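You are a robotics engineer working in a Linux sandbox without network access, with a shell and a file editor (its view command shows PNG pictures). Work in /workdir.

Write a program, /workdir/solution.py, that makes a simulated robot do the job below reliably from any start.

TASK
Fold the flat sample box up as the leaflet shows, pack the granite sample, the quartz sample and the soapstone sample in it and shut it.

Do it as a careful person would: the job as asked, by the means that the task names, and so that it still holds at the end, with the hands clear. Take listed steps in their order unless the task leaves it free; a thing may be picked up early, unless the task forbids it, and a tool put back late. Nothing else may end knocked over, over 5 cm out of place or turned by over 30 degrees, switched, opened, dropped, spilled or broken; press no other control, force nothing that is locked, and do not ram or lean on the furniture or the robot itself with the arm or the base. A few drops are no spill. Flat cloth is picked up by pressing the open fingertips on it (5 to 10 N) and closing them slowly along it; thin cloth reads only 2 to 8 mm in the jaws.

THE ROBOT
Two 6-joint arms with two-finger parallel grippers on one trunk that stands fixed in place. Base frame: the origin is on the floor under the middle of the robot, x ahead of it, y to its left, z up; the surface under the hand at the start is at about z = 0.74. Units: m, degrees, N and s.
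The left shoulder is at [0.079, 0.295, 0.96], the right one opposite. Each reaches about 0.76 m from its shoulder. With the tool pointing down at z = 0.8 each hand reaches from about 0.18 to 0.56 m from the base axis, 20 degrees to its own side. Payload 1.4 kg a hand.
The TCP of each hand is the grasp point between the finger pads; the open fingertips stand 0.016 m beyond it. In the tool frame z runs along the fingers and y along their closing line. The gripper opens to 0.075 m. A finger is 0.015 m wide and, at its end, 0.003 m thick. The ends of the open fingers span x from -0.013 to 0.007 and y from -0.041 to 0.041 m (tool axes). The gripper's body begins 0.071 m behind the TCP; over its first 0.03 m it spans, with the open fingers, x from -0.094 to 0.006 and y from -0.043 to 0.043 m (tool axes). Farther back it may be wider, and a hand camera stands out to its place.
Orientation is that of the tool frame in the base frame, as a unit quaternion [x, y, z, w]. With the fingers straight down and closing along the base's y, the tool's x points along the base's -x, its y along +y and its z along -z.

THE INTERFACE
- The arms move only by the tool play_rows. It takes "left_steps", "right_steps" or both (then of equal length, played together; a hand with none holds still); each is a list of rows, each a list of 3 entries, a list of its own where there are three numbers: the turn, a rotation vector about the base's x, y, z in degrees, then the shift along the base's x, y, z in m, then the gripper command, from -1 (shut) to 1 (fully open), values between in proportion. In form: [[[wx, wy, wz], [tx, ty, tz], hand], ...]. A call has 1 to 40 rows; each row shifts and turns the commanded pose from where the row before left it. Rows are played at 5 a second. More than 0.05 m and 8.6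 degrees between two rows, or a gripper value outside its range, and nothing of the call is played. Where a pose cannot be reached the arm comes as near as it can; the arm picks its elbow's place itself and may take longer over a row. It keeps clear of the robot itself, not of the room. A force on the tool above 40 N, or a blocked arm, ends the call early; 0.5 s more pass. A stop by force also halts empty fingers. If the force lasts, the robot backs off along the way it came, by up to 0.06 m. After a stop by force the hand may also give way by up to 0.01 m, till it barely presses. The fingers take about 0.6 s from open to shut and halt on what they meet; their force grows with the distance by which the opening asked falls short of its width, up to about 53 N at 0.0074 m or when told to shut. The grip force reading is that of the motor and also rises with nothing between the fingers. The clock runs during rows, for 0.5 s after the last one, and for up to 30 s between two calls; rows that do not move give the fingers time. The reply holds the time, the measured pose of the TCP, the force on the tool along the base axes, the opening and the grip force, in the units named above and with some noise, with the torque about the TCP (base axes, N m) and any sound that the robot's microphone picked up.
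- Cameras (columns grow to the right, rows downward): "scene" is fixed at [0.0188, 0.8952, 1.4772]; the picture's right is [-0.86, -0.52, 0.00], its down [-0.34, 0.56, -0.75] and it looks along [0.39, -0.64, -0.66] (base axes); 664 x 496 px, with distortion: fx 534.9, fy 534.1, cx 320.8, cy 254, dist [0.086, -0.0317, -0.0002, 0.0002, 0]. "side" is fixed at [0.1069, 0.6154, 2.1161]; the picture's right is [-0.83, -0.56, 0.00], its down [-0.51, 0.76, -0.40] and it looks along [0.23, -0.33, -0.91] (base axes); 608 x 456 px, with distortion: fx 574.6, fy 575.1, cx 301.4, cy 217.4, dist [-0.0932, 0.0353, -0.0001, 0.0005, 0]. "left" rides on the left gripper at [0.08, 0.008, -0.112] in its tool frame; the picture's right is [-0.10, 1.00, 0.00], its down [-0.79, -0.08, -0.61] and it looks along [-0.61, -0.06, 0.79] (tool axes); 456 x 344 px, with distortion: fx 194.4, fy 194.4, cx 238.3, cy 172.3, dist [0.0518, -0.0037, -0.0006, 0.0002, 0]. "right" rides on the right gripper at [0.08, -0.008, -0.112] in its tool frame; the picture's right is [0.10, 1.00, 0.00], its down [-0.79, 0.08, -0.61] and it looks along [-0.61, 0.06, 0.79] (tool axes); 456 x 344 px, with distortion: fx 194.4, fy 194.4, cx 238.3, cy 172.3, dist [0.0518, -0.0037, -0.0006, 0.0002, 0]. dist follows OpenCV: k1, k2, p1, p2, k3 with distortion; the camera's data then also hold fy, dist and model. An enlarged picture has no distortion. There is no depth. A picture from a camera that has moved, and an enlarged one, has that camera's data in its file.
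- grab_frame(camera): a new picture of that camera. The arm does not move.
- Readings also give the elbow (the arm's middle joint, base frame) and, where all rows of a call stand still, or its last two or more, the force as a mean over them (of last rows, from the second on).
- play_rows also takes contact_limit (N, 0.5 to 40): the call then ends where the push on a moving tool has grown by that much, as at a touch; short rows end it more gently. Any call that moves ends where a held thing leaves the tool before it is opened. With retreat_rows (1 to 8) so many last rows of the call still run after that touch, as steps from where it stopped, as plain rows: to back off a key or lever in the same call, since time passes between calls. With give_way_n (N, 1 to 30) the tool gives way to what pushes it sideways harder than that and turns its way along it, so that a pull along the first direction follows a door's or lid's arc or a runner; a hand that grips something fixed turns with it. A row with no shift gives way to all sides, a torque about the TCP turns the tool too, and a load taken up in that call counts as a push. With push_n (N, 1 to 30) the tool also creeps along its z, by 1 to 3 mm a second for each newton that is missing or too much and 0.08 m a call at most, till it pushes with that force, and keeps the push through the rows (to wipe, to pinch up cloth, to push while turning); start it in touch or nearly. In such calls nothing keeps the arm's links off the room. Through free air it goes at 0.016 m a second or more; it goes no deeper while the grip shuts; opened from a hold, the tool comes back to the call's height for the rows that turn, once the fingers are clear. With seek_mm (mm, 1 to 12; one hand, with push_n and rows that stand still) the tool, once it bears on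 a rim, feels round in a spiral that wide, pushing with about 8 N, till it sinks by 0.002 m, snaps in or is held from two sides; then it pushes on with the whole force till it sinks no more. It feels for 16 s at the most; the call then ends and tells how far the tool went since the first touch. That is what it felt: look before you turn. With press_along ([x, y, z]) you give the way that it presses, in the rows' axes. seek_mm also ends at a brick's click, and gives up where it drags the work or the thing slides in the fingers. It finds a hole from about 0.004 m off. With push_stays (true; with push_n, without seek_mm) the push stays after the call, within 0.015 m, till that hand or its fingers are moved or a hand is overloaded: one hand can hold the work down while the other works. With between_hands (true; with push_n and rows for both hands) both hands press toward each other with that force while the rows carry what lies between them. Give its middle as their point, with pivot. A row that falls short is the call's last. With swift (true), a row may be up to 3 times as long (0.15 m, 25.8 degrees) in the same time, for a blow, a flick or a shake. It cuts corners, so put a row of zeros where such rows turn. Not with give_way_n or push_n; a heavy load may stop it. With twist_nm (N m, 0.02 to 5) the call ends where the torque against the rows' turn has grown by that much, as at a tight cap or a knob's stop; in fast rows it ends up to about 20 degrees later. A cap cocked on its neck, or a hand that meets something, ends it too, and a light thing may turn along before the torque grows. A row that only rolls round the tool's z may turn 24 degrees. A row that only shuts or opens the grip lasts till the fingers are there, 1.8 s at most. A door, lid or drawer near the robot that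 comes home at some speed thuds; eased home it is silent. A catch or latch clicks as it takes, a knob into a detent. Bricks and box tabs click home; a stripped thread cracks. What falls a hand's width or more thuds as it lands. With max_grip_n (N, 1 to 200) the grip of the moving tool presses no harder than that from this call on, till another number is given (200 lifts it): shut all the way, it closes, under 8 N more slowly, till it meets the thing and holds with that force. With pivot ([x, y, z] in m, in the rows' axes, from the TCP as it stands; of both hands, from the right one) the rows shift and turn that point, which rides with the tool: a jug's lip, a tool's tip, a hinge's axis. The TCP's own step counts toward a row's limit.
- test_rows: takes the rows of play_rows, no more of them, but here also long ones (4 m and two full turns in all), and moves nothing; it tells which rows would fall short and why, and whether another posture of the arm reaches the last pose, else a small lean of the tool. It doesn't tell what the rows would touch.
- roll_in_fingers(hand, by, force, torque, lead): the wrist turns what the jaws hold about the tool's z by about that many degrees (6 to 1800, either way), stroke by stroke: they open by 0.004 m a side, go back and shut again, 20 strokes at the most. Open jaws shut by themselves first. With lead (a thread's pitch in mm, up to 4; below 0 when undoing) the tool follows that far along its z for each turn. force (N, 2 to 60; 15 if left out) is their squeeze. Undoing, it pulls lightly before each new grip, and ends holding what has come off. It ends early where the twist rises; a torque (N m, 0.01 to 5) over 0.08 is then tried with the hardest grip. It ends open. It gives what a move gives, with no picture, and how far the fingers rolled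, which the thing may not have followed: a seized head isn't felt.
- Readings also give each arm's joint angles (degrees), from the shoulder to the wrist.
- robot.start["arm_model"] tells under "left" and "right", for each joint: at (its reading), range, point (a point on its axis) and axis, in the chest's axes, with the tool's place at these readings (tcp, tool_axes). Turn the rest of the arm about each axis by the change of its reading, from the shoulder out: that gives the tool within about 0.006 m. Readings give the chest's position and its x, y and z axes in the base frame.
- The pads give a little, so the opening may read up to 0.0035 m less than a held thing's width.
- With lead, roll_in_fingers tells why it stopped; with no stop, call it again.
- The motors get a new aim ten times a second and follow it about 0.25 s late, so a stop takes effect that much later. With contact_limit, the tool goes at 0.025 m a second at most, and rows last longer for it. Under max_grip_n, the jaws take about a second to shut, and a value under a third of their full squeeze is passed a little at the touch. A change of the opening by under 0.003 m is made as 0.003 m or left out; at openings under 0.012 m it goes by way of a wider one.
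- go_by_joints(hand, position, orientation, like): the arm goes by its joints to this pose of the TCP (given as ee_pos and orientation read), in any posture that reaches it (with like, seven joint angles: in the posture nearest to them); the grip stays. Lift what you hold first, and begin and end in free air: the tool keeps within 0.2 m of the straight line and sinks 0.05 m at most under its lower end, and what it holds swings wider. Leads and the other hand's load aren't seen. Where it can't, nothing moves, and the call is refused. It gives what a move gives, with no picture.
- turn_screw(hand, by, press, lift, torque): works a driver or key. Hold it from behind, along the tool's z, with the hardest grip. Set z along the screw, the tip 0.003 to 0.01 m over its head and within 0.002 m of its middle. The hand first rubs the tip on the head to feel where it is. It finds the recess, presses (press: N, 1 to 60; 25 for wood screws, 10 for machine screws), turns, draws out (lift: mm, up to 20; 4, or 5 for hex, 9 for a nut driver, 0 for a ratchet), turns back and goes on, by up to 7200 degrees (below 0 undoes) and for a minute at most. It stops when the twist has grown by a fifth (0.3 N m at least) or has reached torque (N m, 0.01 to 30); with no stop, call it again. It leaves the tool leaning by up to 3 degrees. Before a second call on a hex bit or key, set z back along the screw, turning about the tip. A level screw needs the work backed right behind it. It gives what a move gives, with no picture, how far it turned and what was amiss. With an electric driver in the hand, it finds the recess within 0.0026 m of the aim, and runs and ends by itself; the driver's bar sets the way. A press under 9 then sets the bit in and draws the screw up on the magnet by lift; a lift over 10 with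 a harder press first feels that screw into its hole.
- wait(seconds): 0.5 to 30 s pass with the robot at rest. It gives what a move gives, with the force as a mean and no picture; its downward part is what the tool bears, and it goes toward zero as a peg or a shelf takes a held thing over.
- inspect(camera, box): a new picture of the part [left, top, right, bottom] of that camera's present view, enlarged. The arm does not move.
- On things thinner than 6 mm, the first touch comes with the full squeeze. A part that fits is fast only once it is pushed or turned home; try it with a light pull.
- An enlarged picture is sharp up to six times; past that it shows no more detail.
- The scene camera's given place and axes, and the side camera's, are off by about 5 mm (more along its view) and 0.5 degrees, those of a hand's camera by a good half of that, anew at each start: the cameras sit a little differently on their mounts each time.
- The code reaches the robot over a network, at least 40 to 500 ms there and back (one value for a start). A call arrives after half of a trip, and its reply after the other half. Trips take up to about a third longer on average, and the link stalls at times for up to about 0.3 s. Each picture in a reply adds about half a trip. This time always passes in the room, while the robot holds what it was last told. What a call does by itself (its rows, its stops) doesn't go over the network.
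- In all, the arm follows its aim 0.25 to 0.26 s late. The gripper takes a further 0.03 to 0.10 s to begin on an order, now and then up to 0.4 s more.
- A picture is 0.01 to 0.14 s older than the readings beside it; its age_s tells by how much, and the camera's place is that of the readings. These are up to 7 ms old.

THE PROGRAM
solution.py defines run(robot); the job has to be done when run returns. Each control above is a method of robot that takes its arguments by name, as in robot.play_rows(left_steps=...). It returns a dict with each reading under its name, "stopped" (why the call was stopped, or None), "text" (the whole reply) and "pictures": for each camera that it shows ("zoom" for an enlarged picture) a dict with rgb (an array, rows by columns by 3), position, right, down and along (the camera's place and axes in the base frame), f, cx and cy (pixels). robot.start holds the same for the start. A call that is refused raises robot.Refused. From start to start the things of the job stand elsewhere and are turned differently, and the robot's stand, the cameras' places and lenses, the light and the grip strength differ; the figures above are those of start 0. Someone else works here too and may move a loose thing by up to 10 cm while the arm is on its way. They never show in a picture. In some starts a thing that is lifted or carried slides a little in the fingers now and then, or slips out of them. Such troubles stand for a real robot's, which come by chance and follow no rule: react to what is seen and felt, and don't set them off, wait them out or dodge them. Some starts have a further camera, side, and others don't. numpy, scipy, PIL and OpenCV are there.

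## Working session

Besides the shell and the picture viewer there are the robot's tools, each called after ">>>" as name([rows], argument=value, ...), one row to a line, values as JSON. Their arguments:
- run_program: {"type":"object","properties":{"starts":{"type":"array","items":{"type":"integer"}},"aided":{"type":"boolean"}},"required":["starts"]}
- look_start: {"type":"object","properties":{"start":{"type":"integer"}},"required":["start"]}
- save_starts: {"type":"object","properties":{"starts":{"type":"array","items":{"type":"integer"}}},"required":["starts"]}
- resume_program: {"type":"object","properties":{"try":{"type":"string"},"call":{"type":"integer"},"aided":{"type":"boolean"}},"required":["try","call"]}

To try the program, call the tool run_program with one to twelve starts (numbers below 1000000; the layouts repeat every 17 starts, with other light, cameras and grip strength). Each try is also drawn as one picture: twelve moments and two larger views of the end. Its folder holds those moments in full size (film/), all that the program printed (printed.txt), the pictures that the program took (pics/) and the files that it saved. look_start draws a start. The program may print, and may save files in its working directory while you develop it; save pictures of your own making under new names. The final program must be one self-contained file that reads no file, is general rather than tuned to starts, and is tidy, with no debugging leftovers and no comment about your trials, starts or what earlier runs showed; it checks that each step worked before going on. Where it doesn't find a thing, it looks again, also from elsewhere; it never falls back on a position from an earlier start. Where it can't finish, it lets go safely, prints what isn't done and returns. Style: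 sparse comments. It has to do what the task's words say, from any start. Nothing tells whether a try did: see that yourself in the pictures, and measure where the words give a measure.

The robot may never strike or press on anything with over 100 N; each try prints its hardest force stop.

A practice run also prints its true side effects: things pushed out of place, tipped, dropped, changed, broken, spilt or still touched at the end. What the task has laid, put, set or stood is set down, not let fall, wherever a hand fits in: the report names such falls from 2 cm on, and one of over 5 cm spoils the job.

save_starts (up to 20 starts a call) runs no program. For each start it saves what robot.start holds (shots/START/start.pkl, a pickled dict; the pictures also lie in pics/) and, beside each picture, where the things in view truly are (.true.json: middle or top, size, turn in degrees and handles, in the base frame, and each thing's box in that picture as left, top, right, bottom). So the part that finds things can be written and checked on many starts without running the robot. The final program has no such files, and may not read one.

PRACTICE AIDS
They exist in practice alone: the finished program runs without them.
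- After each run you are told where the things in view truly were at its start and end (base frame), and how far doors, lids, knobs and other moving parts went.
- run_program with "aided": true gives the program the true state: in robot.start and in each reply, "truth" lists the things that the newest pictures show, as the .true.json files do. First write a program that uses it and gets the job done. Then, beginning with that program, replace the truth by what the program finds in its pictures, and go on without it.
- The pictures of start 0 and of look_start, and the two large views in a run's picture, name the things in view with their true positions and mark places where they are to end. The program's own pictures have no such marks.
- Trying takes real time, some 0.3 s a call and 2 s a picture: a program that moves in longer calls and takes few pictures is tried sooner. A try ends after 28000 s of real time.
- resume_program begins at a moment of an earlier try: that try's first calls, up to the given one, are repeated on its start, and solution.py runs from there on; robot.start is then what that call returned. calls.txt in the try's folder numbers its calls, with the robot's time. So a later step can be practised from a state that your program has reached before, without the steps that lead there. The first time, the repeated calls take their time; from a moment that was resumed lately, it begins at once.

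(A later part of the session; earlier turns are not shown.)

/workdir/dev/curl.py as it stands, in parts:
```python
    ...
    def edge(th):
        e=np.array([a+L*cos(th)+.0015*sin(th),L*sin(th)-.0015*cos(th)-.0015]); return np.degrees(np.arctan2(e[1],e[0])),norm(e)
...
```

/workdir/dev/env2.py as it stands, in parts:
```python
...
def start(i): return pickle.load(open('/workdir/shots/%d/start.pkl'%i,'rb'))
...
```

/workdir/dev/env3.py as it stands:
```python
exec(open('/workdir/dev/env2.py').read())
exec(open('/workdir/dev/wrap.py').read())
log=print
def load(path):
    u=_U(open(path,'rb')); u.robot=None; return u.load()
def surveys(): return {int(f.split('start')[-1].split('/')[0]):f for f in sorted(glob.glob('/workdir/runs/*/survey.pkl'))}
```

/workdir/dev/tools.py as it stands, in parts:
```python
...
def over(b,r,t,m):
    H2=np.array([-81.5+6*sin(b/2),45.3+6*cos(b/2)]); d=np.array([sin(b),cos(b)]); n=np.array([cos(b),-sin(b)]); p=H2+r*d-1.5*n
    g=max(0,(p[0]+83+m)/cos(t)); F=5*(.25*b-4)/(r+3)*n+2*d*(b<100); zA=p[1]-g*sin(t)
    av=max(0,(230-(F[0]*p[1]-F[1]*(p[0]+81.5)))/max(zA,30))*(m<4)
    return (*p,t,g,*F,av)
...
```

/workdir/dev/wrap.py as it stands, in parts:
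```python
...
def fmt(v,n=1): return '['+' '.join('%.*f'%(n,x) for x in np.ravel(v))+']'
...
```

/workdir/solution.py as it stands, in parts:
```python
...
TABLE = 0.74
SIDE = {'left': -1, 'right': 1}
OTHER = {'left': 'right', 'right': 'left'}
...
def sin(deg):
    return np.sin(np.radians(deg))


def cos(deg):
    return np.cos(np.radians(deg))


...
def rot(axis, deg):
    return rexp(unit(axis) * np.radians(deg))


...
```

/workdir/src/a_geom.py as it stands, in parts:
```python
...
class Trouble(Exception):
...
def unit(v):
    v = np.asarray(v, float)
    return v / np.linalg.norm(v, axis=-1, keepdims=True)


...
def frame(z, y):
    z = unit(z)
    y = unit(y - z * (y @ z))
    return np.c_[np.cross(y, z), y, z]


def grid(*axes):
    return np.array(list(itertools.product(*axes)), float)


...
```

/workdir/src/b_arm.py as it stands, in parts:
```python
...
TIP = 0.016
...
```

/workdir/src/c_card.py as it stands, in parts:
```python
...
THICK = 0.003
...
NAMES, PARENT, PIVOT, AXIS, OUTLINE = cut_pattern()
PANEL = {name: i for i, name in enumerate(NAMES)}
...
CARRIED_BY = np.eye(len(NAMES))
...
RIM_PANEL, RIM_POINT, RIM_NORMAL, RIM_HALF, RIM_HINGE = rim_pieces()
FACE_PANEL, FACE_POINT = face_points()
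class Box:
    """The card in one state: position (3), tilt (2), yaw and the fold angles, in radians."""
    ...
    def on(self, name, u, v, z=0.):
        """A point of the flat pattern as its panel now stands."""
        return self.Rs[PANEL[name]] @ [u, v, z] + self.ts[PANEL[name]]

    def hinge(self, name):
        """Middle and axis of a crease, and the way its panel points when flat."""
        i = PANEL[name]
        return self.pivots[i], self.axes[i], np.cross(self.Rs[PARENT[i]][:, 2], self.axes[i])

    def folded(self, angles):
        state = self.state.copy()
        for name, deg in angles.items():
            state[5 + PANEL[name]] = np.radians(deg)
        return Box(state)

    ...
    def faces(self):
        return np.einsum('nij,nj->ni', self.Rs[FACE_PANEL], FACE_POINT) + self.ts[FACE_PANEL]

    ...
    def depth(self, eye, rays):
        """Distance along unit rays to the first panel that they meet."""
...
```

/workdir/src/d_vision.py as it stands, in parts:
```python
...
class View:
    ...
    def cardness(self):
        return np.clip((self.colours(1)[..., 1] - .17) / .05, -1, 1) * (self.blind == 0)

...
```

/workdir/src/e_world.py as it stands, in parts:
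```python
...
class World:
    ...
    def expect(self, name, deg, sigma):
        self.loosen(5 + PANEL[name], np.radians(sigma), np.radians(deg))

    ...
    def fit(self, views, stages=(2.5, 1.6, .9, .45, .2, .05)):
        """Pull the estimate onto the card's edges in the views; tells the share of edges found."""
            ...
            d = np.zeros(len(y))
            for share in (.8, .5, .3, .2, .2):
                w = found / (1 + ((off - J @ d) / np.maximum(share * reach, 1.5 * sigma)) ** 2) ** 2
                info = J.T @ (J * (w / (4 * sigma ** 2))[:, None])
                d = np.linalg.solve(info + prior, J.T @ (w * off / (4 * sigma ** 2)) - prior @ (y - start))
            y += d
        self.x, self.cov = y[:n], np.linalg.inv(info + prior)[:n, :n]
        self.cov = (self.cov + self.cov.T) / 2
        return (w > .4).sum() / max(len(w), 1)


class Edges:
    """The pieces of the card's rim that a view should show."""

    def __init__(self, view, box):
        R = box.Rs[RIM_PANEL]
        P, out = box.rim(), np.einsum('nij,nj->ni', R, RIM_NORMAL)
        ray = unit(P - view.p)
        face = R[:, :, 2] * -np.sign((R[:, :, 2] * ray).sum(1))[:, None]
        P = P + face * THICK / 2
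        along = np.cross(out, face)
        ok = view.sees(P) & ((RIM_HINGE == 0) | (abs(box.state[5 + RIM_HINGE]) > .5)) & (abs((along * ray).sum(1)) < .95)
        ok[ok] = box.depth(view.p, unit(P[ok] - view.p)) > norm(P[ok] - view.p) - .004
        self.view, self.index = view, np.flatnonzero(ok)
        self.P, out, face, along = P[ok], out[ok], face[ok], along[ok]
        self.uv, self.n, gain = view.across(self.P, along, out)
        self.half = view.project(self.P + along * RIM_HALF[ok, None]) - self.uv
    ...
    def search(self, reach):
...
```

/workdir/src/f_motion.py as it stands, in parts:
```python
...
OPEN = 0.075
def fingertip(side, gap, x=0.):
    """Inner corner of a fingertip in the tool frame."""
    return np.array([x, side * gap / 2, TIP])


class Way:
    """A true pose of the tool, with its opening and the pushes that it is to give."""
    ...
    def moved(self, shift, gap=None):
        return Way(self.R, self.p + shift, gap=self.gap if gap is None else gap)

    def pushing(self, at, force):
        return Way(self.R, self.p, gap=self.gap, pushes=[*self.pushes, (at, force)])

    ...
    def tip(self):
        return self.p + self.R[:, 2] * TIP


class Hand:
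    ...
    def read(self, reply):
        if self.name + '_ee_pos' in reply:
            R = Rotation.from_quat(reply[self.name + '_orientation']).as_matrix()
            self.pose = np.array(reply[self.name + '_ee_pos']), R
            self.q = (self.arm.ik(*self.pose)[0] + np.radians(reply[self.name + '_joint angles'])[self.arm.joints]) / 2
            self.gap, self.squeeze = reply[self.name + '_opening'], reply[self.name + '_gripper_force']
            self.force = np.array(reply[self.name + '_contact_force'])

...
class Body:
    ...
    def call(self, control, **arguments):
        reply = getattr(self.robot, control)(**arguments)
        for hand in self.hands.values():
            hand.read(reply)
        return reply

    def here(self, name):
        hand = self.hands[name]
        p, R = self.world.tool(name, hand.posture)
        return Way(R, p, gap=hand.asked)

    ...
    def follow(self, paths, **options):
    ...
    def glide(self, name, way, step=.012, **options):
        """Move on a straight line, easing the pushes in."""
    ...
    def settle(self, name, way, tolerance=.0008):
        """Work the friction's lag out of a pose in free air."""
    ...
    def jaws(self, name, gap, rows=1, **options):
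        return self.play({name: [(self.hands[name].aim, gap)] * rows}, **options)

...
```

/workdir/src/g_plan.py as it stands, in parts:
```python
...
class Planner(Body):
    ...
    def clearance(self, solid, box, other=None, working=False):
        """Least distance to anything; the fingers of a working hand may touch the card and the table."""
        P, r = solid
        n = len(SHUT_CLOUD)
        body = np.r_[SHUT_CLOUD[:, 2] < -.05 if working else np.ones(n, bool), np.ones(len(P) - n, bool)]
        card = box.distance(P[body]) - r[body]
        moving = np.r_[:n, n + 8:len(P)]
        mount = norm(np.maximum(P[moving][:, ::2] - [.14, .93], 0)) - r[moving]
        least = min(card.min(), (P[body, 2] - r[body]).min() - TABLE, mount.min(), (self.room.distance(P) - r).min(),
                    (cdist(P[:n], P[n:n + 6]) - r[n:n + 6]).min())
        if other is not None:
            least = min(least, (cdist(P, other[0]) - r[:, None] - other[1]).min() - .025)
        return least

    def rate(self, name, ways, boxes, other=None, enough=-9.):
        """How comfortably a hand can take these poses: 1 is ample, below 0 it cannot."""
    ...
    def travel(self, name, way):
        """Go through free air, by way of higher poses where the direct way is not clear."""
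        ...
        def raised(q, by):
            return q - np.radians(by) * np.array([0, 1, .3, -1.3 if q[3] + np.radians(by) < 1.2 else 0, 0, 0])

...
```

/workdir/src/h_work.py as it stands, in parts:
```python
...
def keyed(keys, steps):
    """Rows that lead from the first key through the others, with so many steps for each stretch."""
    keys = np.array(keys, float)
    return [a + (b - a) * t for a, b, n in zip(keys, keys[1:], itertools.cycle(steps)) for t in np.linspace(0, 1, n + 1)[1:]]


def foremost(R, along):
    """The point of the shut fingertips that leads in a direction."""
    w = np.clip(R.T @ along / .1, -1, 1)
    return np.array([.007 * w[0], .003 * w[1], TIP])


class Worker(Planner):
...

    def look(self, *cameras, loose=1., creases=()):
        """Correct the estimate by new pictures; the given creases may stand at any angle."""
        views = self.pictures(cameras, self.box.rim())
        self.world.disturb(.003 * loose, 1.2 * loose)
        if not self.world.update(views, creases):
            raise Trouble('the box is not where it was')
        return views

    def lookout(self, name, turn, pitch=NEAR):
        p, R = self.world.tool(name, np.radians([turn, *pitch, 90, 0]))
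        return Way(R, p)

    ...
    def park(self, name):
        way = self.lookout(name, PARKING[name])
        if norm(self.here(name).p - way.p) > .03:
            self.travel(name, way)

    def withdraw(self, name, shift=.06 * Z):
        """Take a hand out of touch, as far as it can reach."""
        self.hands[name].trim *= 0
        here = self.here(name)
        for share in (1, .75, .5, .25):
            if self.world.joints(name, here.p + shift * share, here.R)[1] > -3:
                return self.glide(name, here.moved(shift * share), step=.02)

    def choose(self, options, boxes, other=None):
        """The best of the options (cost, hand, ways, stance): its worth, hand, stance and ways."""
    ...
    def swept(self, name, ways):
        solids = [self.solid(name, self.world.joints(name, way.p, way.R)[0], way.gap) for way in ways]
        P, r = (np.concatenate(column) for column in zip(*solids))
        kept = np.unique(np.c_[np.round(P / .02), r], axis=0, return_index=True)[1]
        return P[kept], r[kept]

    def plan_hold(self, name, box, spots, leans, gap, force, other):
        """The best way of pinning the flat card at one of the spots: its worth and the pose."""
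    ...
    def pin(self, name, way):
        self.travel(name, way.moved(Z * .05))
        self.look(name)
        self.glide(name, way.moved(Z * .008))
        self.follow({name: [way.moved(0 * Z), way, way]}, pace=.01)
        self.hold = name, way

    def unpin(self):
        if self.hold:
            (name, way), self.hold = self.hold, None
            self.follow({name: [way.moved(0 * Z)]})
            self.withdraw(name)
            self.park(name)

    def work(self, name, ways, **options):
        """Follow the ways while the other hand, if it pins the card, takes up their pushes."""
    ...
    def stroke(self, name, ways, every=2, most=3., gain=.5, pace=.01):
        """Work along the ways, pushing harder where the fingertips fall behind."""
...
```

```bash
cd /workdir; cat > src/i_ways.py <<'EOF'
# ---------------------------------------------------------------- finger paths, in the box's frame

EARS = [name for name in NAMES if 'ear' in name]
SPRING = (0, 10, 36, 98, 112, 150, 167), (0, 0, 14, 45, 56, 85, 95)     # bend given, angle kept


class Lever:
    """One finger pins the parent panel while the other takes the free edge round the crease."""
    TILT = 30

    def __init__(self, box, name, stance, rest):
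        along, self.skew, self.k = stance
        pivot, self.axis, self.out = box.hinge(name)
        self.depth, self.rest = .0428 if name in SIDE else .034, rest
        self.inset = min(self.depth + .003, OPEN - .006 - self.depth * cos(max(rest - 6, 0)))
        self.pin = pivot + self.axis * along - self.out * self.inset + Z * THICK / 2
        self.tilt = np.clip(self.chord(rest)[0] - 11, -2.3, self.TILT)

    def chord(self, angle):
        """Slope and length of the line from the pinning finger to the free edge."""
        x = self.inset + self.depth * cos(angle) + THICK / 2 * sin(angle)
        z = self.depth * sin(angle) - THICK / 2 * (1 + cos(angle))
        return np.degrees(np.arctan2(z, x)), np.hypot(x, z)

    def shape(self, angle):
        """Tilt and opening of the jaws that hold the panel at an angle."""
        slope, length = self.chord(angle)
        tilt = min(self.TILT, self.tilt + slope - self.chord(self.rest)[0])
        if angle > 90 + tilt:
            return tilt, (self.inset * sin(angle) + THICK / 2 * (1 + cos(angle))) / sin(angle - tilt)
        return tilt, length * cos(slope - tilt)

    def way(self, tilt, gap, up=0., press=0., seat=0., lift=0 * Z, pull=0.):
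        R = rot(self.axis, tilt) @ rot(self.out, self.skew) @ frame(-Z, self.k * self.out)
        x = .007 * np.sign(-R[2, 0]) * min(1, abs(self.skew) / 3)
        inner, outer = fingertip(-self.k, gap, x), fingertip(self.k, gap, x)
        return Way(R, self.pin + Z * up, at=inner - Y * self.k * .003 * np.clip(tilt / 5, 0, 1), gap=gap,
                   pushes=[(inner, -Z * press - lift), (outer, lift - Z * seat - self.out * pull)])

    def bent(self, angle, squeezing=False):
        share = min(1, (angle - self.rest) / (5 + .6 * self.rest))
        way = self.way(*self.shape(angle), press=24, lift=rot(self.axis, angle) @ Z * 6 * share,
                       pull=np.interp(angle, (60, 130), (8, 3)) * share)
        way.gap = 0 if squeezing else way.gap - .002 * (angle < 120)
        return way


def pinch_way(box, name, u, v, heading, k, gap):
    """The jaws on both faces of a panel, pointing along it."""
    R = box.Rs[PANEL[name]]
    return Way(frame(R @ [cos(heading), sin(heading), 0], k * R[:, 2]), box.on(name, u, v), gap=gap)


def wall_way(box, stance, gap):
    wall, v, skew, k = stance
    return pinch_way(box, wall, SIDE[wall] * .134, v, 90 + SIDE[wall] * 90 + skew, k, gap)


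def ear_ways(box, name, lean, angles):
    """One finger takes an ear round and squeezes it against its wall, which the other backs."""
    wall = name.split()[0]
    inward, out = -SIDE[wall] * box.u, box.v * (-1 if 'front' in name else 1)
    k = -np.sign(frame(-Z, inward)[:, 0] @ out)
    R = rot(box.u, lean) @ frame(-Z, k * inward)
    root = box.folded({wall: 86}).on(wall, SIDE[wall] * .125, .0786 * (out @ box.v))
    ways = []
    for a in angles:
        across = .036 * sin(a) + .002 * (a > 90)
        gap = max(0, across + np.interp(a, (120, 155), (.01, .002)))
        push = (inward * cos(a) - out * sin(a)) * np.interp(a, (0, 60, 120, 150), (0, 1.3, 1.3, 0))
        ways.append(Way(R, root + inward * across + out * .036 * cos(a), at=[0, k * gap / 2, .004], gap=gap,
                        pushes=[(fingertip(k, gap), push)]))
    return ways


def front_axes(box, stance, tilt):
    skew, k = stance
    return rot(box.u, tilt) @ rot(box.v, skew) @ frame(-Z, k * box.v)


def front_way(box, stance, v, z, tilt, gap, inward=0., up=0., ask=None):
    """The outer fingertip at a place (mm) before the front wall."""
    at = fingertip(-stance[1], gap / 1000)
    return Way(front_axes(box, stance, tilt), box.at(0, v / 1000, z / 1000), at=at,
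               gap=(gap if ask is None else ask) / 1000, pushes=[(at, box.v * inward + Z * up)])


LIFT = [(-179, .6, 12, 55, 0, -6), (-173, .6, 12, 55, 6, -6), (-173, 1, 12, 55, 5, 0), (-172, 8, 14, 55, 5, .6),
        (-169, 20, 18, 55, 4.8, .6), (-160, 38, 22, 55, 4.5, .3), (-146, 55, 24, 55, 4, .3), (-131, 66, 24, 55, 3.5, .5)]
LEAVE = [(-150, 62, 24, 55, 1, 0), (-165, 70, 24, 55, 0, 0), (-200, 75, 24, 55, 0, 0)]

# Angles of front, top and inner wall; tilt; pushes across and along the inner wall; play of the jaws; backing push.
ROLL = np.array([(10, 1, 1, 35, 0, 0, -9, 0), (41, 3, 3, 35, 1.8, .5, -9, 0), (62, 6, 5, 22, 2.4, .5, -9, 0),
                 (87, 7, 6, 7, 2.8, .5, -9, 0), (90, 16, 12, 6, 6, .8, -9, 0), (90, 34, 12, 8, 6.2, 1, 0, 0),
                 (90, 56, 12, 12, 6, .5, 8, 0), (90, 78, 13, 14, 7, -.5, 8, 0), (90, 86, 26, 10, 9, 0, 3, 1.5),
                 (90, 88, 48, 5, 8, 0, 0, 5), (90, 90, 68, 3, 8, 0, -1, 9), (90, 90, 90, 3, 9, 0, -2, 10)])


def roll_way(box, stance, front, top, inner, tilt, across, along, play, backing):
    """The inner finger takes the inner wall up and over, the outer one backs the front wall."""
    k, shaped = stance[1], box.folded({'front': front, 'top': top, 'inner': inner})
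    _, d, n = shaped.Rs[PANEL['inner']].T
    p = shaped.on('inner', 0, -.1628, -THICK / 2 - .0102 * max(0, sin(min(98 - tilt - front - top - inner, 90))))
    apex = shaped.on('front', 0, -.1253, -THICK / 2)
    back = np.interp(top + inner, (80, 100), (.003, 0))
    gap = np.clip(((p - apex) @ box.v - back + play / 1000) / cos(tilt), 0, OPEN)
    at = fingertip(k, gap + 2 * back)
    return Way(front_axes(box, stance, tilt), p, at=at, gap=gap,
               pushes=[(at, n * across + d * along), (fingertip(-k, gap) - Z * max(0, (apex - p)[2]), box.v * backing)])


def roll_keys(front, curl):
    """The rolling motion, taken up where the front wall and the curl of its two creases now stand."""
    totals = ROLL[:, :3].sum(1)
    keys = []
    for total in np.arange(front + curl, 274, 4.5):
        key = np.array([np.interp(total, totals, column) for column in ROLL.T])
        if key[1] + key[2] < curl:
            key[:3] = total - curl, curl / 2, curl / 2
        key[4:6] *= min(1, (total - front - curl) / 14)
        keys.append(key)
    return keys


def horn_way(box, lean, press=0., inward=0., up=0.):
    """Both fingertips on top of the front wall; their flat side guides the flap in."""
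    at = np.array([-.007, 0, TIP])
    return Way(rot(box.u, lean) @ frame(-Z, box.u), box.at(0, -.0805, .0468 + up), at=at, gap=.04,
               pushes=[(at, -Z * press - box.v * inward), (X * .007, box.v * inward)])


def stone_way(stone, stance, gap, up=0., press=0.):
    k, tilt = stance
    y = k * np.array([cos(stone.yaw), sin(stone.yaw), 0])
    R = rot(y, tilt) @ frame(-Z, y)
    return Way(R, stone.p + Z * (.004 + up), at=foremost(R, -Z) * (X + Z), gap=gap, pushes=[(0 * Z, -Z * press)])


def swing_way(box, stance, angle, gap, pull=0.):
    """The flap pinched, with the lid swung up about the foot of the back wall."""
    u, skew, k = stance
    flap = box.angle['flap'] + np.interp(angle, (0, 40, 100), (8, 4, -14))
    way = pinch_way(box.folded({'back': angle * .93, 'lid': angle * .07, 'flap': flap}), 'flap', u, .306, skew - 90, k, gap)
    r = unit(way.p - box.at(u, .0815))
    return way.pushing(0 * Z, (np.cross(box.u, r) * 1.3 + r) * pull * min(1, angle / 12))


SWEEP = [(185, 85, 0, 0), (150, 85, -.3, .2), (115, 84, -1.6, 0), (84, 82, -3, 0), (53, 80, -4, -1.5), (20, 79, -3, -2),
         (-10, 79, -2, -1.5)]


def sweep_way(box, stance, v, z, back, up, tilt=60):
    """The shut fingers at a place (mm) on the back of the lid."""
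    u, heading, k = stance
    d = rot(Z, heading) @ -box.v
    R = frame(d * sin(tilt) - Z * cos(tilt), np.cross(Z, d)) @ rot(Z, 90 * k)
    at = foremost(R, np.cross(box.u, box.R @ [0, v - 81.5, z - 30]) * .003) * (Y + Z)
    return Way(R, box.at(u, v / 1000, z / 1000), at=at, gap=0, pushes=[(at, box.R @ [0, back, up])])
EOF
cat > src/j_fold.py <<'EOF'
# ---------------------------------------------------------------- folding

def bends(name):
    return [{name: a} for a in range(0, 113, 4)]


FRONTS = [{'front': f, 'top': c / 2, 'inner': c / 2} for f in range(0, 91, 10) for c in (0, 15, 40, 65, 90, 115, 145, 180)]


def need(worth, what):
    if worth < -.3:
        raise Trouble('there is no room to ' + what)


class Folder(Worker):
    """The single folds. The left hand folds; the right one pins the card and sweeps the lid over."""

    def plan_crease(self, box, name):
        options = []
        for hand, stance in itertools.product(SIDE, itertools.product((0, .025, -.025), (0, 8, -8, 16, -16), (1, -1))):
            ways = [Lever(box, name, stance, rest).bent(angle) for rest, angle in ((0, 0), (14, 90), (60, 160))]
            options.append((abs(stance[0]) * 3 + abs(stance[1]) / 50, hand, ways, stance))
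        return self.choose(options, [box.folded({name: angle}) for angle in (0, 90, 150)])

    def crease(self, name, least, aim):
        """Overbend a panel in stages until it stays at the angle aimed at."""
        if self.box.angle[name] >= least:
            return
        worth, hand, stance, _ = self.plan_crease(self.box, name)
        log('crease', name, hand, stance, '%.2f' % worth)  #dbg
        need(worth, 'fold the ' + name)
        self.park(OTHER[hand])
        self.travel(hand, Lever(self.box, name, stance, 0).way(0, OPEN, up=.07))
        self.look(hand, loose=2, shapes=bends(name))
        full = np.interp(aim, *SPRING[::-1])
        for _ in range(9):
            rest = max(self.box.angle[name], 0)
            if rest >= least:
                return self.withdraw(hand)
            goal = 36 if rest < 9 else min(full, 98 if rest < 33 else 167)
            reached = self.bend(hand, name, stance, rest, goal)
            self.world.expect(name, max(rest, np.interp(reached, *SPRING)), 5)
            self.look(hand, 'scene', shapes=bends(name))
            lack = aim - self.box.angle[name]
            if goal >= full and lack < 25:
                least -= 2 * (full >= 167 and rest > 75)
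                full = min(full + 1.3 * lack, 167)
        raise Trouble('the %s does not stay folded' % name)

    def bend(self, name, panel, stance, rest, goal):
        hand, lever = self.hands[name], Lever(self.box, panel, stance, rest)
        self.glide(name, lever.way(lever.tilt, OPEN, up=.015))
        self.look(name)
        lever = Lever(self.box, panel, stance, rest)
        seat = 7 * (lever.tilt < -2)
        self.settle(name, lever.way(lever.tilt, OPEN, up=.004), .0015)
        self.work(name, [lever.way(lever.tilt, OPEN, press=3, seat=.4 * seat), lever.way(lever.tilt, OPEN, press=22, seat=seat)],
                  pace=.01)
        angle = rest
        if rest < 9:
            # A flat panel is lifted by its edge, through the friction of a light squeeze.
            self.jaws(name, 0, max_grip_n=14)
            slack = hand.gap - lever.shape(rest)[1]
            log('  slack %.1f sq %.0f' % (slack * 1000, hand.squeeze))  #dbg
            while angle < goal - 4 and hand.gap > lever.shape(angle)[1] + max(slack, -.005) - .007:
                self.work(name, [lever.bent(a, True) for a in angle + np.arange(1.5, 10, 1.5)], pace=.01)
                angle += 9
        else:
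            self.work(name, [lever.bent(a) for a in np.linspace(rest, goal, int((goal - rest) / 3) + 2)], pace=.01)
            angle = goal
            if goal > 125:
                self.call('wait', seconds=2)
        state(self, name, '  bend %s %.0f->%.0f' % (panel, rest, angle), panel)  #dbg
        tilt = lever.shape(angle)[0]
        gaps = np.linspace(hand.gap, OPEN, int((OPEN - hand.gap) / .012) + 2)[1:]
        self.work(name, [lever.way(tilt, gap, press=14) for gap in gaps]
                  + [lever.way(tilt, OPEN, press=3), lever.way(tilt, OPEN, up=.015)], max_grip_n=200)
        hand.trim *= 0
        return angle

    def plan_ears(self, box, names):
        """Worth, the lean for each ear, and the right hand's pose on the lid."""
        angles, worth, leans, ways = (-30, 50, 105, 155), 1, {}, []
        for name in names:
            options = [(abs(lean) / 150, 'left', ear_ways(box, name, lean, angles), lean) for lean in (0, 12, -12, 24, -24)]
            value, _, leans[name], path = self.choose(options, [box.folded({name: a}) for a in angles])
            worth, ways = min(worth, value), ways + path
        value, hold = self.plan_hold('right', box, grid((-.03, 0, .03), (.19, .22, .25)), (0, 12, 24, 36), .07, 20,
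                                     self.swept('left', ways))
        return min(worth, value), leans, hold

    def fold_ears(self):
        names = [name for name in EARS if self.box.angle[name] < 78]
        if names:
            worth, leans, hold = self.plan_ears(self.box, names)
            log('ears', leans, '%.2f' % worth)  #dbg
            need(worth, 'fold the ears')
            self.park('left')
            self.pin('right', hold)
            for name in names:
                self.fold_ear(name, leans[name])
            self.park('left')
            self.unpin()

    def fold_ear(self, name, lean):
        self.travel('left', ear_ways(self.box, name, lean, [-35])[0].moved(Z * .055))
        self.look('left', shapes=bends(name))
        for goal in (154, 162, 168, 168):
            box = self.box
            first = max(box.angle[name], 0) - 35
            self.glide('left', ear_ways(box, name, lean, [first])[0].moved(Z * .055))
            self.settle('left', ear_ways(box, name, lean, [first])[0], .002)
            self.stroke('left', ear_ways(box, name, lean, np.linspace(first + 10, goal, 18)), every=6, most=6, gain=.6, pace=.012)
            state(self, 'left', '  ear %s' % goal, name)  #dbg
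            self.call('wait', seconds=2)
            self.work('left', ear_ways(box, name, lean, np.linspace(145, 60, 7)))
            self.withdraw('left', Z * .055)
            self.world.expect(name, 85, 6)
            self.look('left', 'scene', shapes=bends(name))
            if self.box.angle[name] >= 78:
                return
        raise Trouble('the %s does not stay folded' % name)

    def plan_front(self, box):
        """Worth, the left hand's stance, and the right hand's pose on the floor."""
        keys = ROLL[[1, 4, 7, 11]]
        boxes = [box.folded(dict(zip(('front', 'top', 'inner'), angles))) for angles in [(0, 0, 0), *keys[:, :3]]]
        options = [(abs(stance[0]) / 100, 'left', [front_way(box, stance, *LIFT[0])] + [roll_way(box, stance, *key) for key in keys],
                    stance) for stance in itertools.product((0, 10, -10), (1, -1))]
        worth, _, stance, ways = self.choose(options, boxes)
        value, hold = self.plan_hold('right', box, grid((-.02, 0, .02), (.02, .04, .06)), (25, 35, 45, 53), 0, 22,
                                     self.swept('left', ways))
        return min(worth, value), stance, hold

    def front_shape(self):
        angle = self.box.angle
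        return angle['front'], angle['top'] + angle['inner']

    def front_locked(self):
        front, curl = self.front_shape()
        return front > 83 and curl > 168

    def fold_front(self):
        """Raise the front wall, roll the inner wall over the ears and press its tabs into the slots."""
        if not self.front_locked():
            worth, stance, hold = self.plan_front(self.box)
            log('front', stance, '%.2f' % worth)  #dbg
            need(worth, 'fold the front wall')
            self.park('left')
            self.pin('right', hold)
            self.travel('left', front_way(self.box, stance, -190, 60, 12, 55))
            self.look('left', shapes=FRONTS)
            for _ in range(3):
                if self.front_shape()[0] < 15:
                    self.lift_front(stance)
            if self.front_shape()[0] < 15:
                raise Trouble('the front wall does not come up')
            self.roll_front(stance)
            self.lock_front(stance)
            self.unpin()
        self.seat_front()

    def lift_front(self, stance):
        box = self.box
        self.glide('left', front_way(box, stance, -186, 25, 12, 55))
        self.look('left')
        box = self.box
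        self.settle('left', front_way(box, stance, -180, 4, 12, 55), .001)
        keys = [LIFT[0]] * 3 + keyed(LIFT, (3, 3, 2, 2, 2, 3, 3))
        self.stroke('left', [front_way(box, stance, *key) for key in keys], every=3, gain=0, pace=.008)
        state(self, 'left', '  lifted', 'front', 'top', 'inner')  #dbg
        self.work('left', [front_way(box, stance, *key) for key in LEAVE])
        self.hands['left'].trim *= 0
        self.world.expect('front', 27, 6)
        self.look('left', 'scene', shapes=FRONTS)

    def roll_front(self, stance):
        box, (front, curl) = self.box, self.front_shape()
        ways = [roll_way(box, stance, *key) for key in roll_keys(front, max(curl, 2))]
        toward = rot(-box.u, max(front + curl, 90)) @ Z
        self.glide('left', ways[0].moved(-toward * .025 + Z * .03))
        self.settle('left', ways[0].moved(-toward * .012), .001)
        self.settle('left', ways[0].moved(-toward * .003), .001)
        self.stroke('left', ways[1:], pace=.008)

    def lock_front(self, stance):
        """Squeeze the double wall shut by small strokes, then draw the inner wall down with the pads."""
        box, hand = self.box, self.hands['left']

        def way(tilt, z, gap, ask=0., press=0.):
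            return front_way(box, stance, -83.5, z, tilt, gap * 1000, up=-press, ask=ask * 1000)

        self.jaws('left', 0)
        for _ in range(6):
            state(self, 'left', '  squeezed', 'front', 'top', 'inner')  #dbg
            if not .0096 < hand.gap < .022:
                break
            self.work('left', [way(8, 15, hand.gap, press=4)] * 2)
            self.work('left', [way(5, 15, hand.gap + .003, hand.gap + .005)] * 2)
            self.settle('left', way(1, 8, hand.gap - .003, hand.asked), .001)
            self.work('left', [way(1, 8, .011)] * 2)
            self.jaws('left', 0, rows=5)
        if not .007 < hand.gap < .0105:
            raise Trouble('the inner wall does not come down')
        self.work('left', [way(0, 10, .009, press=8)] * 2)
        self.jaws('left', 0, rows=10, max_grip_n=13)
        self.work('left', [way(0, 8, .009, press=press) for press in (10, 14, 18, 22, 22)])
        state(self, 'left', '  drawn', 'front', 'top', 'inner')  #dbg
        self.work('left', [way(0, 8, .009)] * 2)
        self.jaws('left', .022, rows=4, max_grip_n=200)
        self.withdraw('left', Z * .075)
        for name, angle in (('front', 90), ('top', 84), ('inner', 96)):
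            self.world.expect(name, angle, 4)

    def seat_front(self):
        self.travel('left', horn_way(self.box, -5, up=.03))
        self.look('left', 'scene', shapes=FRONTS)
        if self.front_locked():
            box = self.box
            self.settle('left', horn_way(box, -5, up=.007), .001)
            self.follow({'left': [horn_way(box, -5, press) for press in (2, 6, 12, 20, 27, 33, 33, 33, 33)]}, pace=.01)
            state(self, 'left', '  seated', 'front', 'top', 'inner')  #dbg
            self.follow({'left': [horn_way(box, -5, 10), horn_way(box, -5)]})
            self.withdraw('left')
            self.look('left', 'scene', shapes=FRONTS)
        if not self.front_locked():
            raise Trouble('the front wall does not stay locked')

    def plan_swing(self, box):
        angles = 0, 50, 98
        options = [(abs(stance[0]) * 3 + abs(stance[1]) / 100, 'left', [swing_way(box, stance, a, .003) for a in angles], stance)
                   for stance in itertools.product((0, .03, -.03), (0, 15, -15, 30, -30), (1, -1))]
        return self.choose(options, [box.folded({'back': a}) for a in angles])

    def raise_lid(self):
        """Take the lid by its flap and bend the back wall up, so that the lid stays raised."""
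        if self.box.angle['back'] > 35:
            return
        worth, _, stance, _ = self.plan_swing(self.box)
        log('swing', stance, '%.2f' % worth)  #dbg
        need(worth, 'raise the lid')
        self.park('right')
        way = swing_way(self.box, stance, self.box.angle['back'], .035)
        self.travel('left', way.moved(-way.R[:, 2] * .045))
        self.look('left')
        box, first = self.box, max(self.box.angle['back'], 0)
        self.settle('left', swing_way(box, stance, first, .035), .002)
        self.jaws('left', 0, max_grip_n=30)
        if self.hands['left'].gap < .001:
            raise Trouble('the flap is not in the fingers')
        self.stroke('left', [swing_way(box, stance, a, 0, 1) for a in np.linspace(first + 4, 100, 25)],
                    every=5, most=1.5, gain=.3, pace=.015)
        state(self, 'left', '  swung', 'back', 'lid', 'flap')  #dbg
        self.call('wait', seconds=2)
        self.work('left', [swing_way(box, stance, a, 0, .3) for a in np.linspace(95, 52, 10)])
        self.jaws('left', .04, max_grip_n=200)
        self.withdraw('left', -self.here('left').R[:, 2] * .045)
        for name, angle in (('back', 48), ('lid', 3), ('flap', box.angle['flap'])):
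            self.world.expect(name, angle, 5)
        self.travel('left', horn_way(box, 42, up=.04))
        self.look('left', 'scene', 'side', loose=2, shapes=bends('back'))
        if self.box.angle['back'] <= 35:
            raise Trouble('the lid does not stay raised')

    def plan_sweep(self, box):
        options = [(abs(stance[0] - .02) * 3 + abs(stance[1]) / 100, 'right', [sweep_way(box, stance, *key) for key in SWEEP[::3]], stance)
                   for stance in itertools.product((0, .02, .04), (0, -15, -25), (1, -1))]
        return self.choose(options, [box.folded({'back': back, 'lid': lid}) for back, lid in ((48, 0), (90, 0), (90, 70))])

    def lid_shut(self):
        return self.box.angle['back'] + self.box.angle['lid'] > 174

    def shut_lid(self):
        """The right hand sweeps the lid over; the flap slides down the left hand's fingers into the box."""
        worth, _, stance, _ = self.plan_sweep(self.box)
        log('sweep', stance, '%.2f' % worth)  #dbg
        need(worth, 'shut the lid')
        self.travel('left', horn_way(self.box, 42, up=.03))
        self.look('left')
        box = self.box
        self.settle('left', horn_way(box, 42, up=.005))
        self.follow({'left': [horn_way(box, 42, press) for press in (3, 8, 18)]}, pace=.01)
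        self.hold = 'left', horn_way(box, 42, 18)

        def sweep(*key):
            return sweep_way(box, stance, *key)

        self.travel('right', sweep(*SWEEP[0]).moved(box.v * .07))
        self.glide('right', sweep(*SWEEP[0]))
        self.look('right', 'left')
        box = self.box
        self.stroke('right', [sweep(*key) for key in keyed(SWEEP, [3])], gain=.4, pace=.012)
        state(self, 'right', '  over', 'back', 'lid', 'flap', 'left wing', 'right wing')  #dbg
        for lean, inward, z, press in ((32, 2, 78, 3), (22, 3.5, 76, 4), (12, 5, 74, 5), (5, 5, 72, 6)):
            self.follow({'left': [horn_way(box, lean + 5, 18, inward), horn_way(box, lean, 18, inward)],
                         'right': [sweep(-15, z, -2, -press)] * 2})
        state(self, 'right', '  leant', 'back', 'lid', 'flap', 'left wing', 'right wing')  #dbg
        for press in np.arange(7, 20, 1.5):
            self.follow({'left': [horn_way(box, 5, 18, 5)], 'right': [sweep(-15, 60, -2, -press)]}, pace=.01)
            if self.here('right').tip[2] < TABLE + .066:
                break
        state(self, 'right', '  in %.0f' % press, 'back', 'lid', 'flap', 'left wing', 'right wing')  #dbg
        self.hold = None
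        self.follow({'right': [sweep(-15, 56, -2, -5)]}, pace=.01)
        self.follow({'left': [horn_way(box, *key) for key in ((12, 14, 2), (22, 10, 0), (30, 5, 0), (35, 0, 0))]})
        self.withdraw('left', Z * .02 - box.v * .04)
        for z, press in ((50, 6), (46.5, 10), (46.5, 15)):
            self.follow({'right': [sweep(-15, z, -2, -press, 58)]}, pace=.01)
        self.call('wait', seconds=3)
        self.follow({'right': [sweep(-15, 46.5, -2, 0, 58)]})
        self.withdraw('right')
        for name, angle in (('back', 88), ('lid', 93), ('flap', 85), ('left wing', 90), ('right wing', 90)):
            self.world.expect(name, angle, 4)
        self.park('right')
        self.withdraw('left')
        self.travel('left', self.lookout('left', -20))
        self.look('left', 'scene', 'side', loose=2, shapes=LIDS)
        self.park('left')
        if not self.lid_shut():
            raise Trouble('the lid does not stay shut')
EOF
python3 - <<'E'
p='/workdir/src/j_fold.py'; s=open(p).read()
s=s.replace('''115, 145, 180)]
''','''115, 145, 180)]
LIDS = [{'back': back, 'lid': lid} for back in range(48, 89, 10) for lid in range(3, 94, 10)]
''')
open(p,'w').write(s)
p='/workdir/src/h_work.py'; s=open(p).read()
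s=s.replace('''creases=()):
        """Correct the estimate by new pictures; the given creases may stand at any angle."""''','''shapes=()):
        """Correct the estimate by new pictures; the card may have any of the given shapes."""''').replace('update(views, creases)','update(views, shapes)')
open(p,'w').write(s)
p='/workdir/src/e_world.py'; s=open(p).read()
s=s.replace('''        return (w > .4).sum() / max(len(w), 1)
''','''        return (w > .4).sum() / max(len(w), 1)

    def update(self, views, shapes=()):
        """Fit the estimate, from the best of the shapes where that differs; tells whether the views bear it out."""
        before = self.x.copy(), self.cov.copy()
        share = self.fit(views)
        if shapes:
            scores = rate_shapes(views, self.box, [{name: self.box.angle[name] for name in shapes[0]}] + shapes)
            if scores.max() > scores[0] + 1.5:
                self.x, self.cov = before[0].copy(), before[1].copy()
                for name, deg in shapes[scores.argmax() - 1].items():
                    self.expect(name, deg, 5)
                share = self.fit(views)
        self.last = share, shapes and (scores[0], scores[1:].max(), shapes[scores[1:].argmax()])  #dbg
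        if share < .28:
            self.x, self.cov = before
        return share >= .28
''')
s+='''

def rate_shapes(views, box, shapes):
    """How well each set of fold angles explains the edges and the card's colour in the views."""
    moving = CARRIED_BY[:, [PANEL[name] for name in shapes[0]]].any(1)
    boxes, scores = [box.folded(shape) for shape in shapes], np.zeros(len(shapes))
    P = np.vstack([b.faces()[moving[FACE_PANEL]] for b in boxes])
    P = P[np.unique(np.round(P / .008), axis=0, return_index=True)[1]]
    for view in views:
        card, rays = view.read(view.cardness(), P), unit(P - view.p)
        for i, b in enumerate(boxes):
            edges = Edges(view, b)
            found = edges.search(2.5 * edges.sigma)[1][moving[RIM_PANEL[edges.index]]]
            scores[i] += (found - .4).sum() + .5 * (card * np.isfinite(b.depth(view.p, rays))).sum() * moving[RIM_PANEL].sum() / len(P)
    return scores
'''
open(p,'w').write(s)
p='/workdir/src/g_plan.py'; s=open(p).read()
s=s.replace('''        least = min(card.min(), (P[body, 2] - r[body]).min() - TABLE, mount.min(), (self.room.distance(P) - r).min(),
                    (cdist''','''        things = np.where(body, self.room.distance(P), self.room.distance(P, tall=True)) - r
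        least = min(card.min(), (P[body, 2] - r[body]).min() - TABLE, mount.min(), things.min(),
                    (cdist''')
open(p,'w').write(s)
E
cat > dev/off.py <<'EOF'
exec(open('/workdir/dev/env3.py').read())
def trace(*a): pass
def state(*a): pass
class Fake:
    def __init__(s,i): s.start=start(i); s.Refused=Exception
class NoRoom:
    def distance(s,P,tall=False): return np.full(P.shape[:-1],1.)
def mk(x,y,yaw,ang={}):
    s=np.zeros(5+len(NAMES)); s[:3]=x,y,TABLE; s[5]=np.radians(yaw); return Box(s).folded(ang)
WALLS={'left':84,'right':84}; EARED={**WALLS,**{n:88 for n in EARS}}
TRAY={n:90 for n in NAMES if 'ear' in n or n in('left','right','front','top','inner')}
READY={**TRAY,'left wing':92,'right wing':92,'flap':55}
def rateall(B,x,y,yaw):
    m=lambda a: mk(x,y,yaw,a); r=[B.plan_crease(m({}),n)[0] for n in SIDE]
    r+=[B.plan_ears(m(WALLS),EARS)[0],B.plan_front(m(EARED))[0]]
    r+=[B.plan_crease(m(TRAY),n)[0] for n in('left wing','right wing')]+[B.plan_crease(m({**READY,'flap':0}),'flap')[0]]
    r+=[B.plan_swing(m(READY))[0],B.plan_sweep(m(READY))[0]]
    b=m({**READY,'back':90,'lid':70}); r+=[B.rate('left',[horn_way(b,42),horn_way(b,-5)],[b,m(TRAY)])]
    return np.array(r)
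EOF
cat > /tmp/t1.py <<'EOF'
exec(open('/workdir/dev/off.py').read())
import time
B=Folder(Fake(5)); B.room=NoRoom()
print('           sideL sideR ears front lw rw flap swing sweep horn')
for x,y,yaw in itertools.product((.33,.36,.39),(.33,.36,.39),(-165,-175,-185)):
    t=time.time(); r=rateall(B,x,y,yaw); print(x,y,yaw,fmt(r,2),'%.2f'%r.min(),'%.0fs'%(time.time()-t),flush=True)
EOF
OMP_NUM_THREADS=1 python3 /tmp/t1.py
```

```text
           sideL sideR ears front lw rw flap swing sweep horn
0.33 0.33 -165 [1.00 1.00 -0.19 0.85 1.00 1.00 1.00 0.82 0.79 1.00] -0.19 2s
0.33 0.33 -175 [1.00 1.00 0.62 0.88 1.00 1.00 1.00 0.85 0.94 1.00] 0.62 2s
0.33 0.33 -185 [1.00 1.00 0.62 0.88 1.00 0.84 1.00 0.85 1.00 1.00] 0.62 2s
0.33 0.36 -165 [1.00 1.00 0.00 0.85 1.00 1.00 1.00 0.85 0.71 1.00] 0.00 2s
0.33 0.36 -175 [1.00 1.00 0.62 0.85 1.00 1.00 1.00 0.85 0.79 1.00] 0.62 2s
0.33 0.36 -185 [1.00 1.00 0.60 0.86 1.00 0.84 1.00 0.84 1.00 0.96] 0.60 2s
0.33 0.39 -165 [1.00 1.00 0.00 0.62 1.00 1.00 1.00 0.85 0.35 1.00] 0.00 1s
0.33 0.39 -175 [1.00 1.00 0.62 0.85 1.00 1.00 1.00 0.85 0.52 1.00] 0.52 1s
0.33 0.39 -185 [1.00 1.00 0.60 0.48 1.00 0.96 1.00 0.61 0.63 0.46] 0.46 1s
0.36 0.33 -165 [1.00 1.00 -0.00 0.85 1.00 1.00 1.00 0.70 0.73 1.00] -0.00 2s
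0.36 0.33 -175 [1.00 1.00 0.10 0.88 1.00 1.00 1.00 0.85 0.79 1.00] 0.10 2s
0.36 0.33 -185 [1.00 1.00 0.61 0.88 1.00 1.00 1.00 0.85 0.98 1.00] 0.61 2s
0.36 0.36 -165 [1.00 1.00 -0.04 0.78 1.00 1.00 1.00 0.79 0.38 1.00] -0.04 2s
0.36 0.36 -175 [1.00 1.00 0.62 0.85 1.00 1.00 1.00 0.85 0.66 1.00] 0.62 2s
0.36 0.36 -185 [1.00 1.00 0.61 0.77 1.00 1.00 1.00 0.85 1.00 0.67] 0.61 2s
0.36 0.39 -165 [1.00 1.00 -0.46 0.58 1.00 1.00 1.00 0.85 0.30 1.00] -0.46 1s
0.36 0.39 -175 [1.00 1.00 0.62 0.72 1.00 1.00 1.00 0.85 0.32 0.95] 0.32 1s
0.36 0.39 -185 [1.00 1.00 0.62 0.13 1.00 1.00 1.00 0.70 0.36 0.11] 0.11 1s
0.39 0.33 -165 [1.00 1.00 0.17 0.80 0.77 0.93 1.00 0.61 0.47 1.00] 0.17 1s
0.39 0.33 -175 [1.00 1.00 0.05 0.85 1.00 1.00 1.00 0.84 0.73 1.00] 0.05 2s
0.39 0.33 -185 [1.00 1.00 0.44 0.85 1.00 1.00 1.00 0.85 0.86 0.84] 0.44 2s
0.39 0.36 -165 [1.00 1.00 -0.10 0.58 0.93 0.99 1.00 0.70 0.25 1.00] -0.10 1s
0.39 0.36 -175 [1.00 1.00 0.44 0.76 1.00 1.00 1.00 0.85 0.38 1.00] 0.38 2s
0.39 0.36 -185 [1.00 1.00 0.62 0.40 1.00 1.00 1.00 0.85 0.91 0.29] 0.29 2s
0.39 0.39 -165 [1.00 1.00 -0.35 0.22 0.94 1.00 1.00 0.76 0.18 1.00] -0.35 1s
0.39 0.39 -175 [1.00 1.00 0.36 0.61 1.00 1.00 1.00 0.85 0.02 0.68] 0.02 1s
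0.39 0.39 -185 [1.00 1.00 0.62 -0.49 1.00 1.00 1.00 0.70 -0.50 -0.38] -0.50 1s
```

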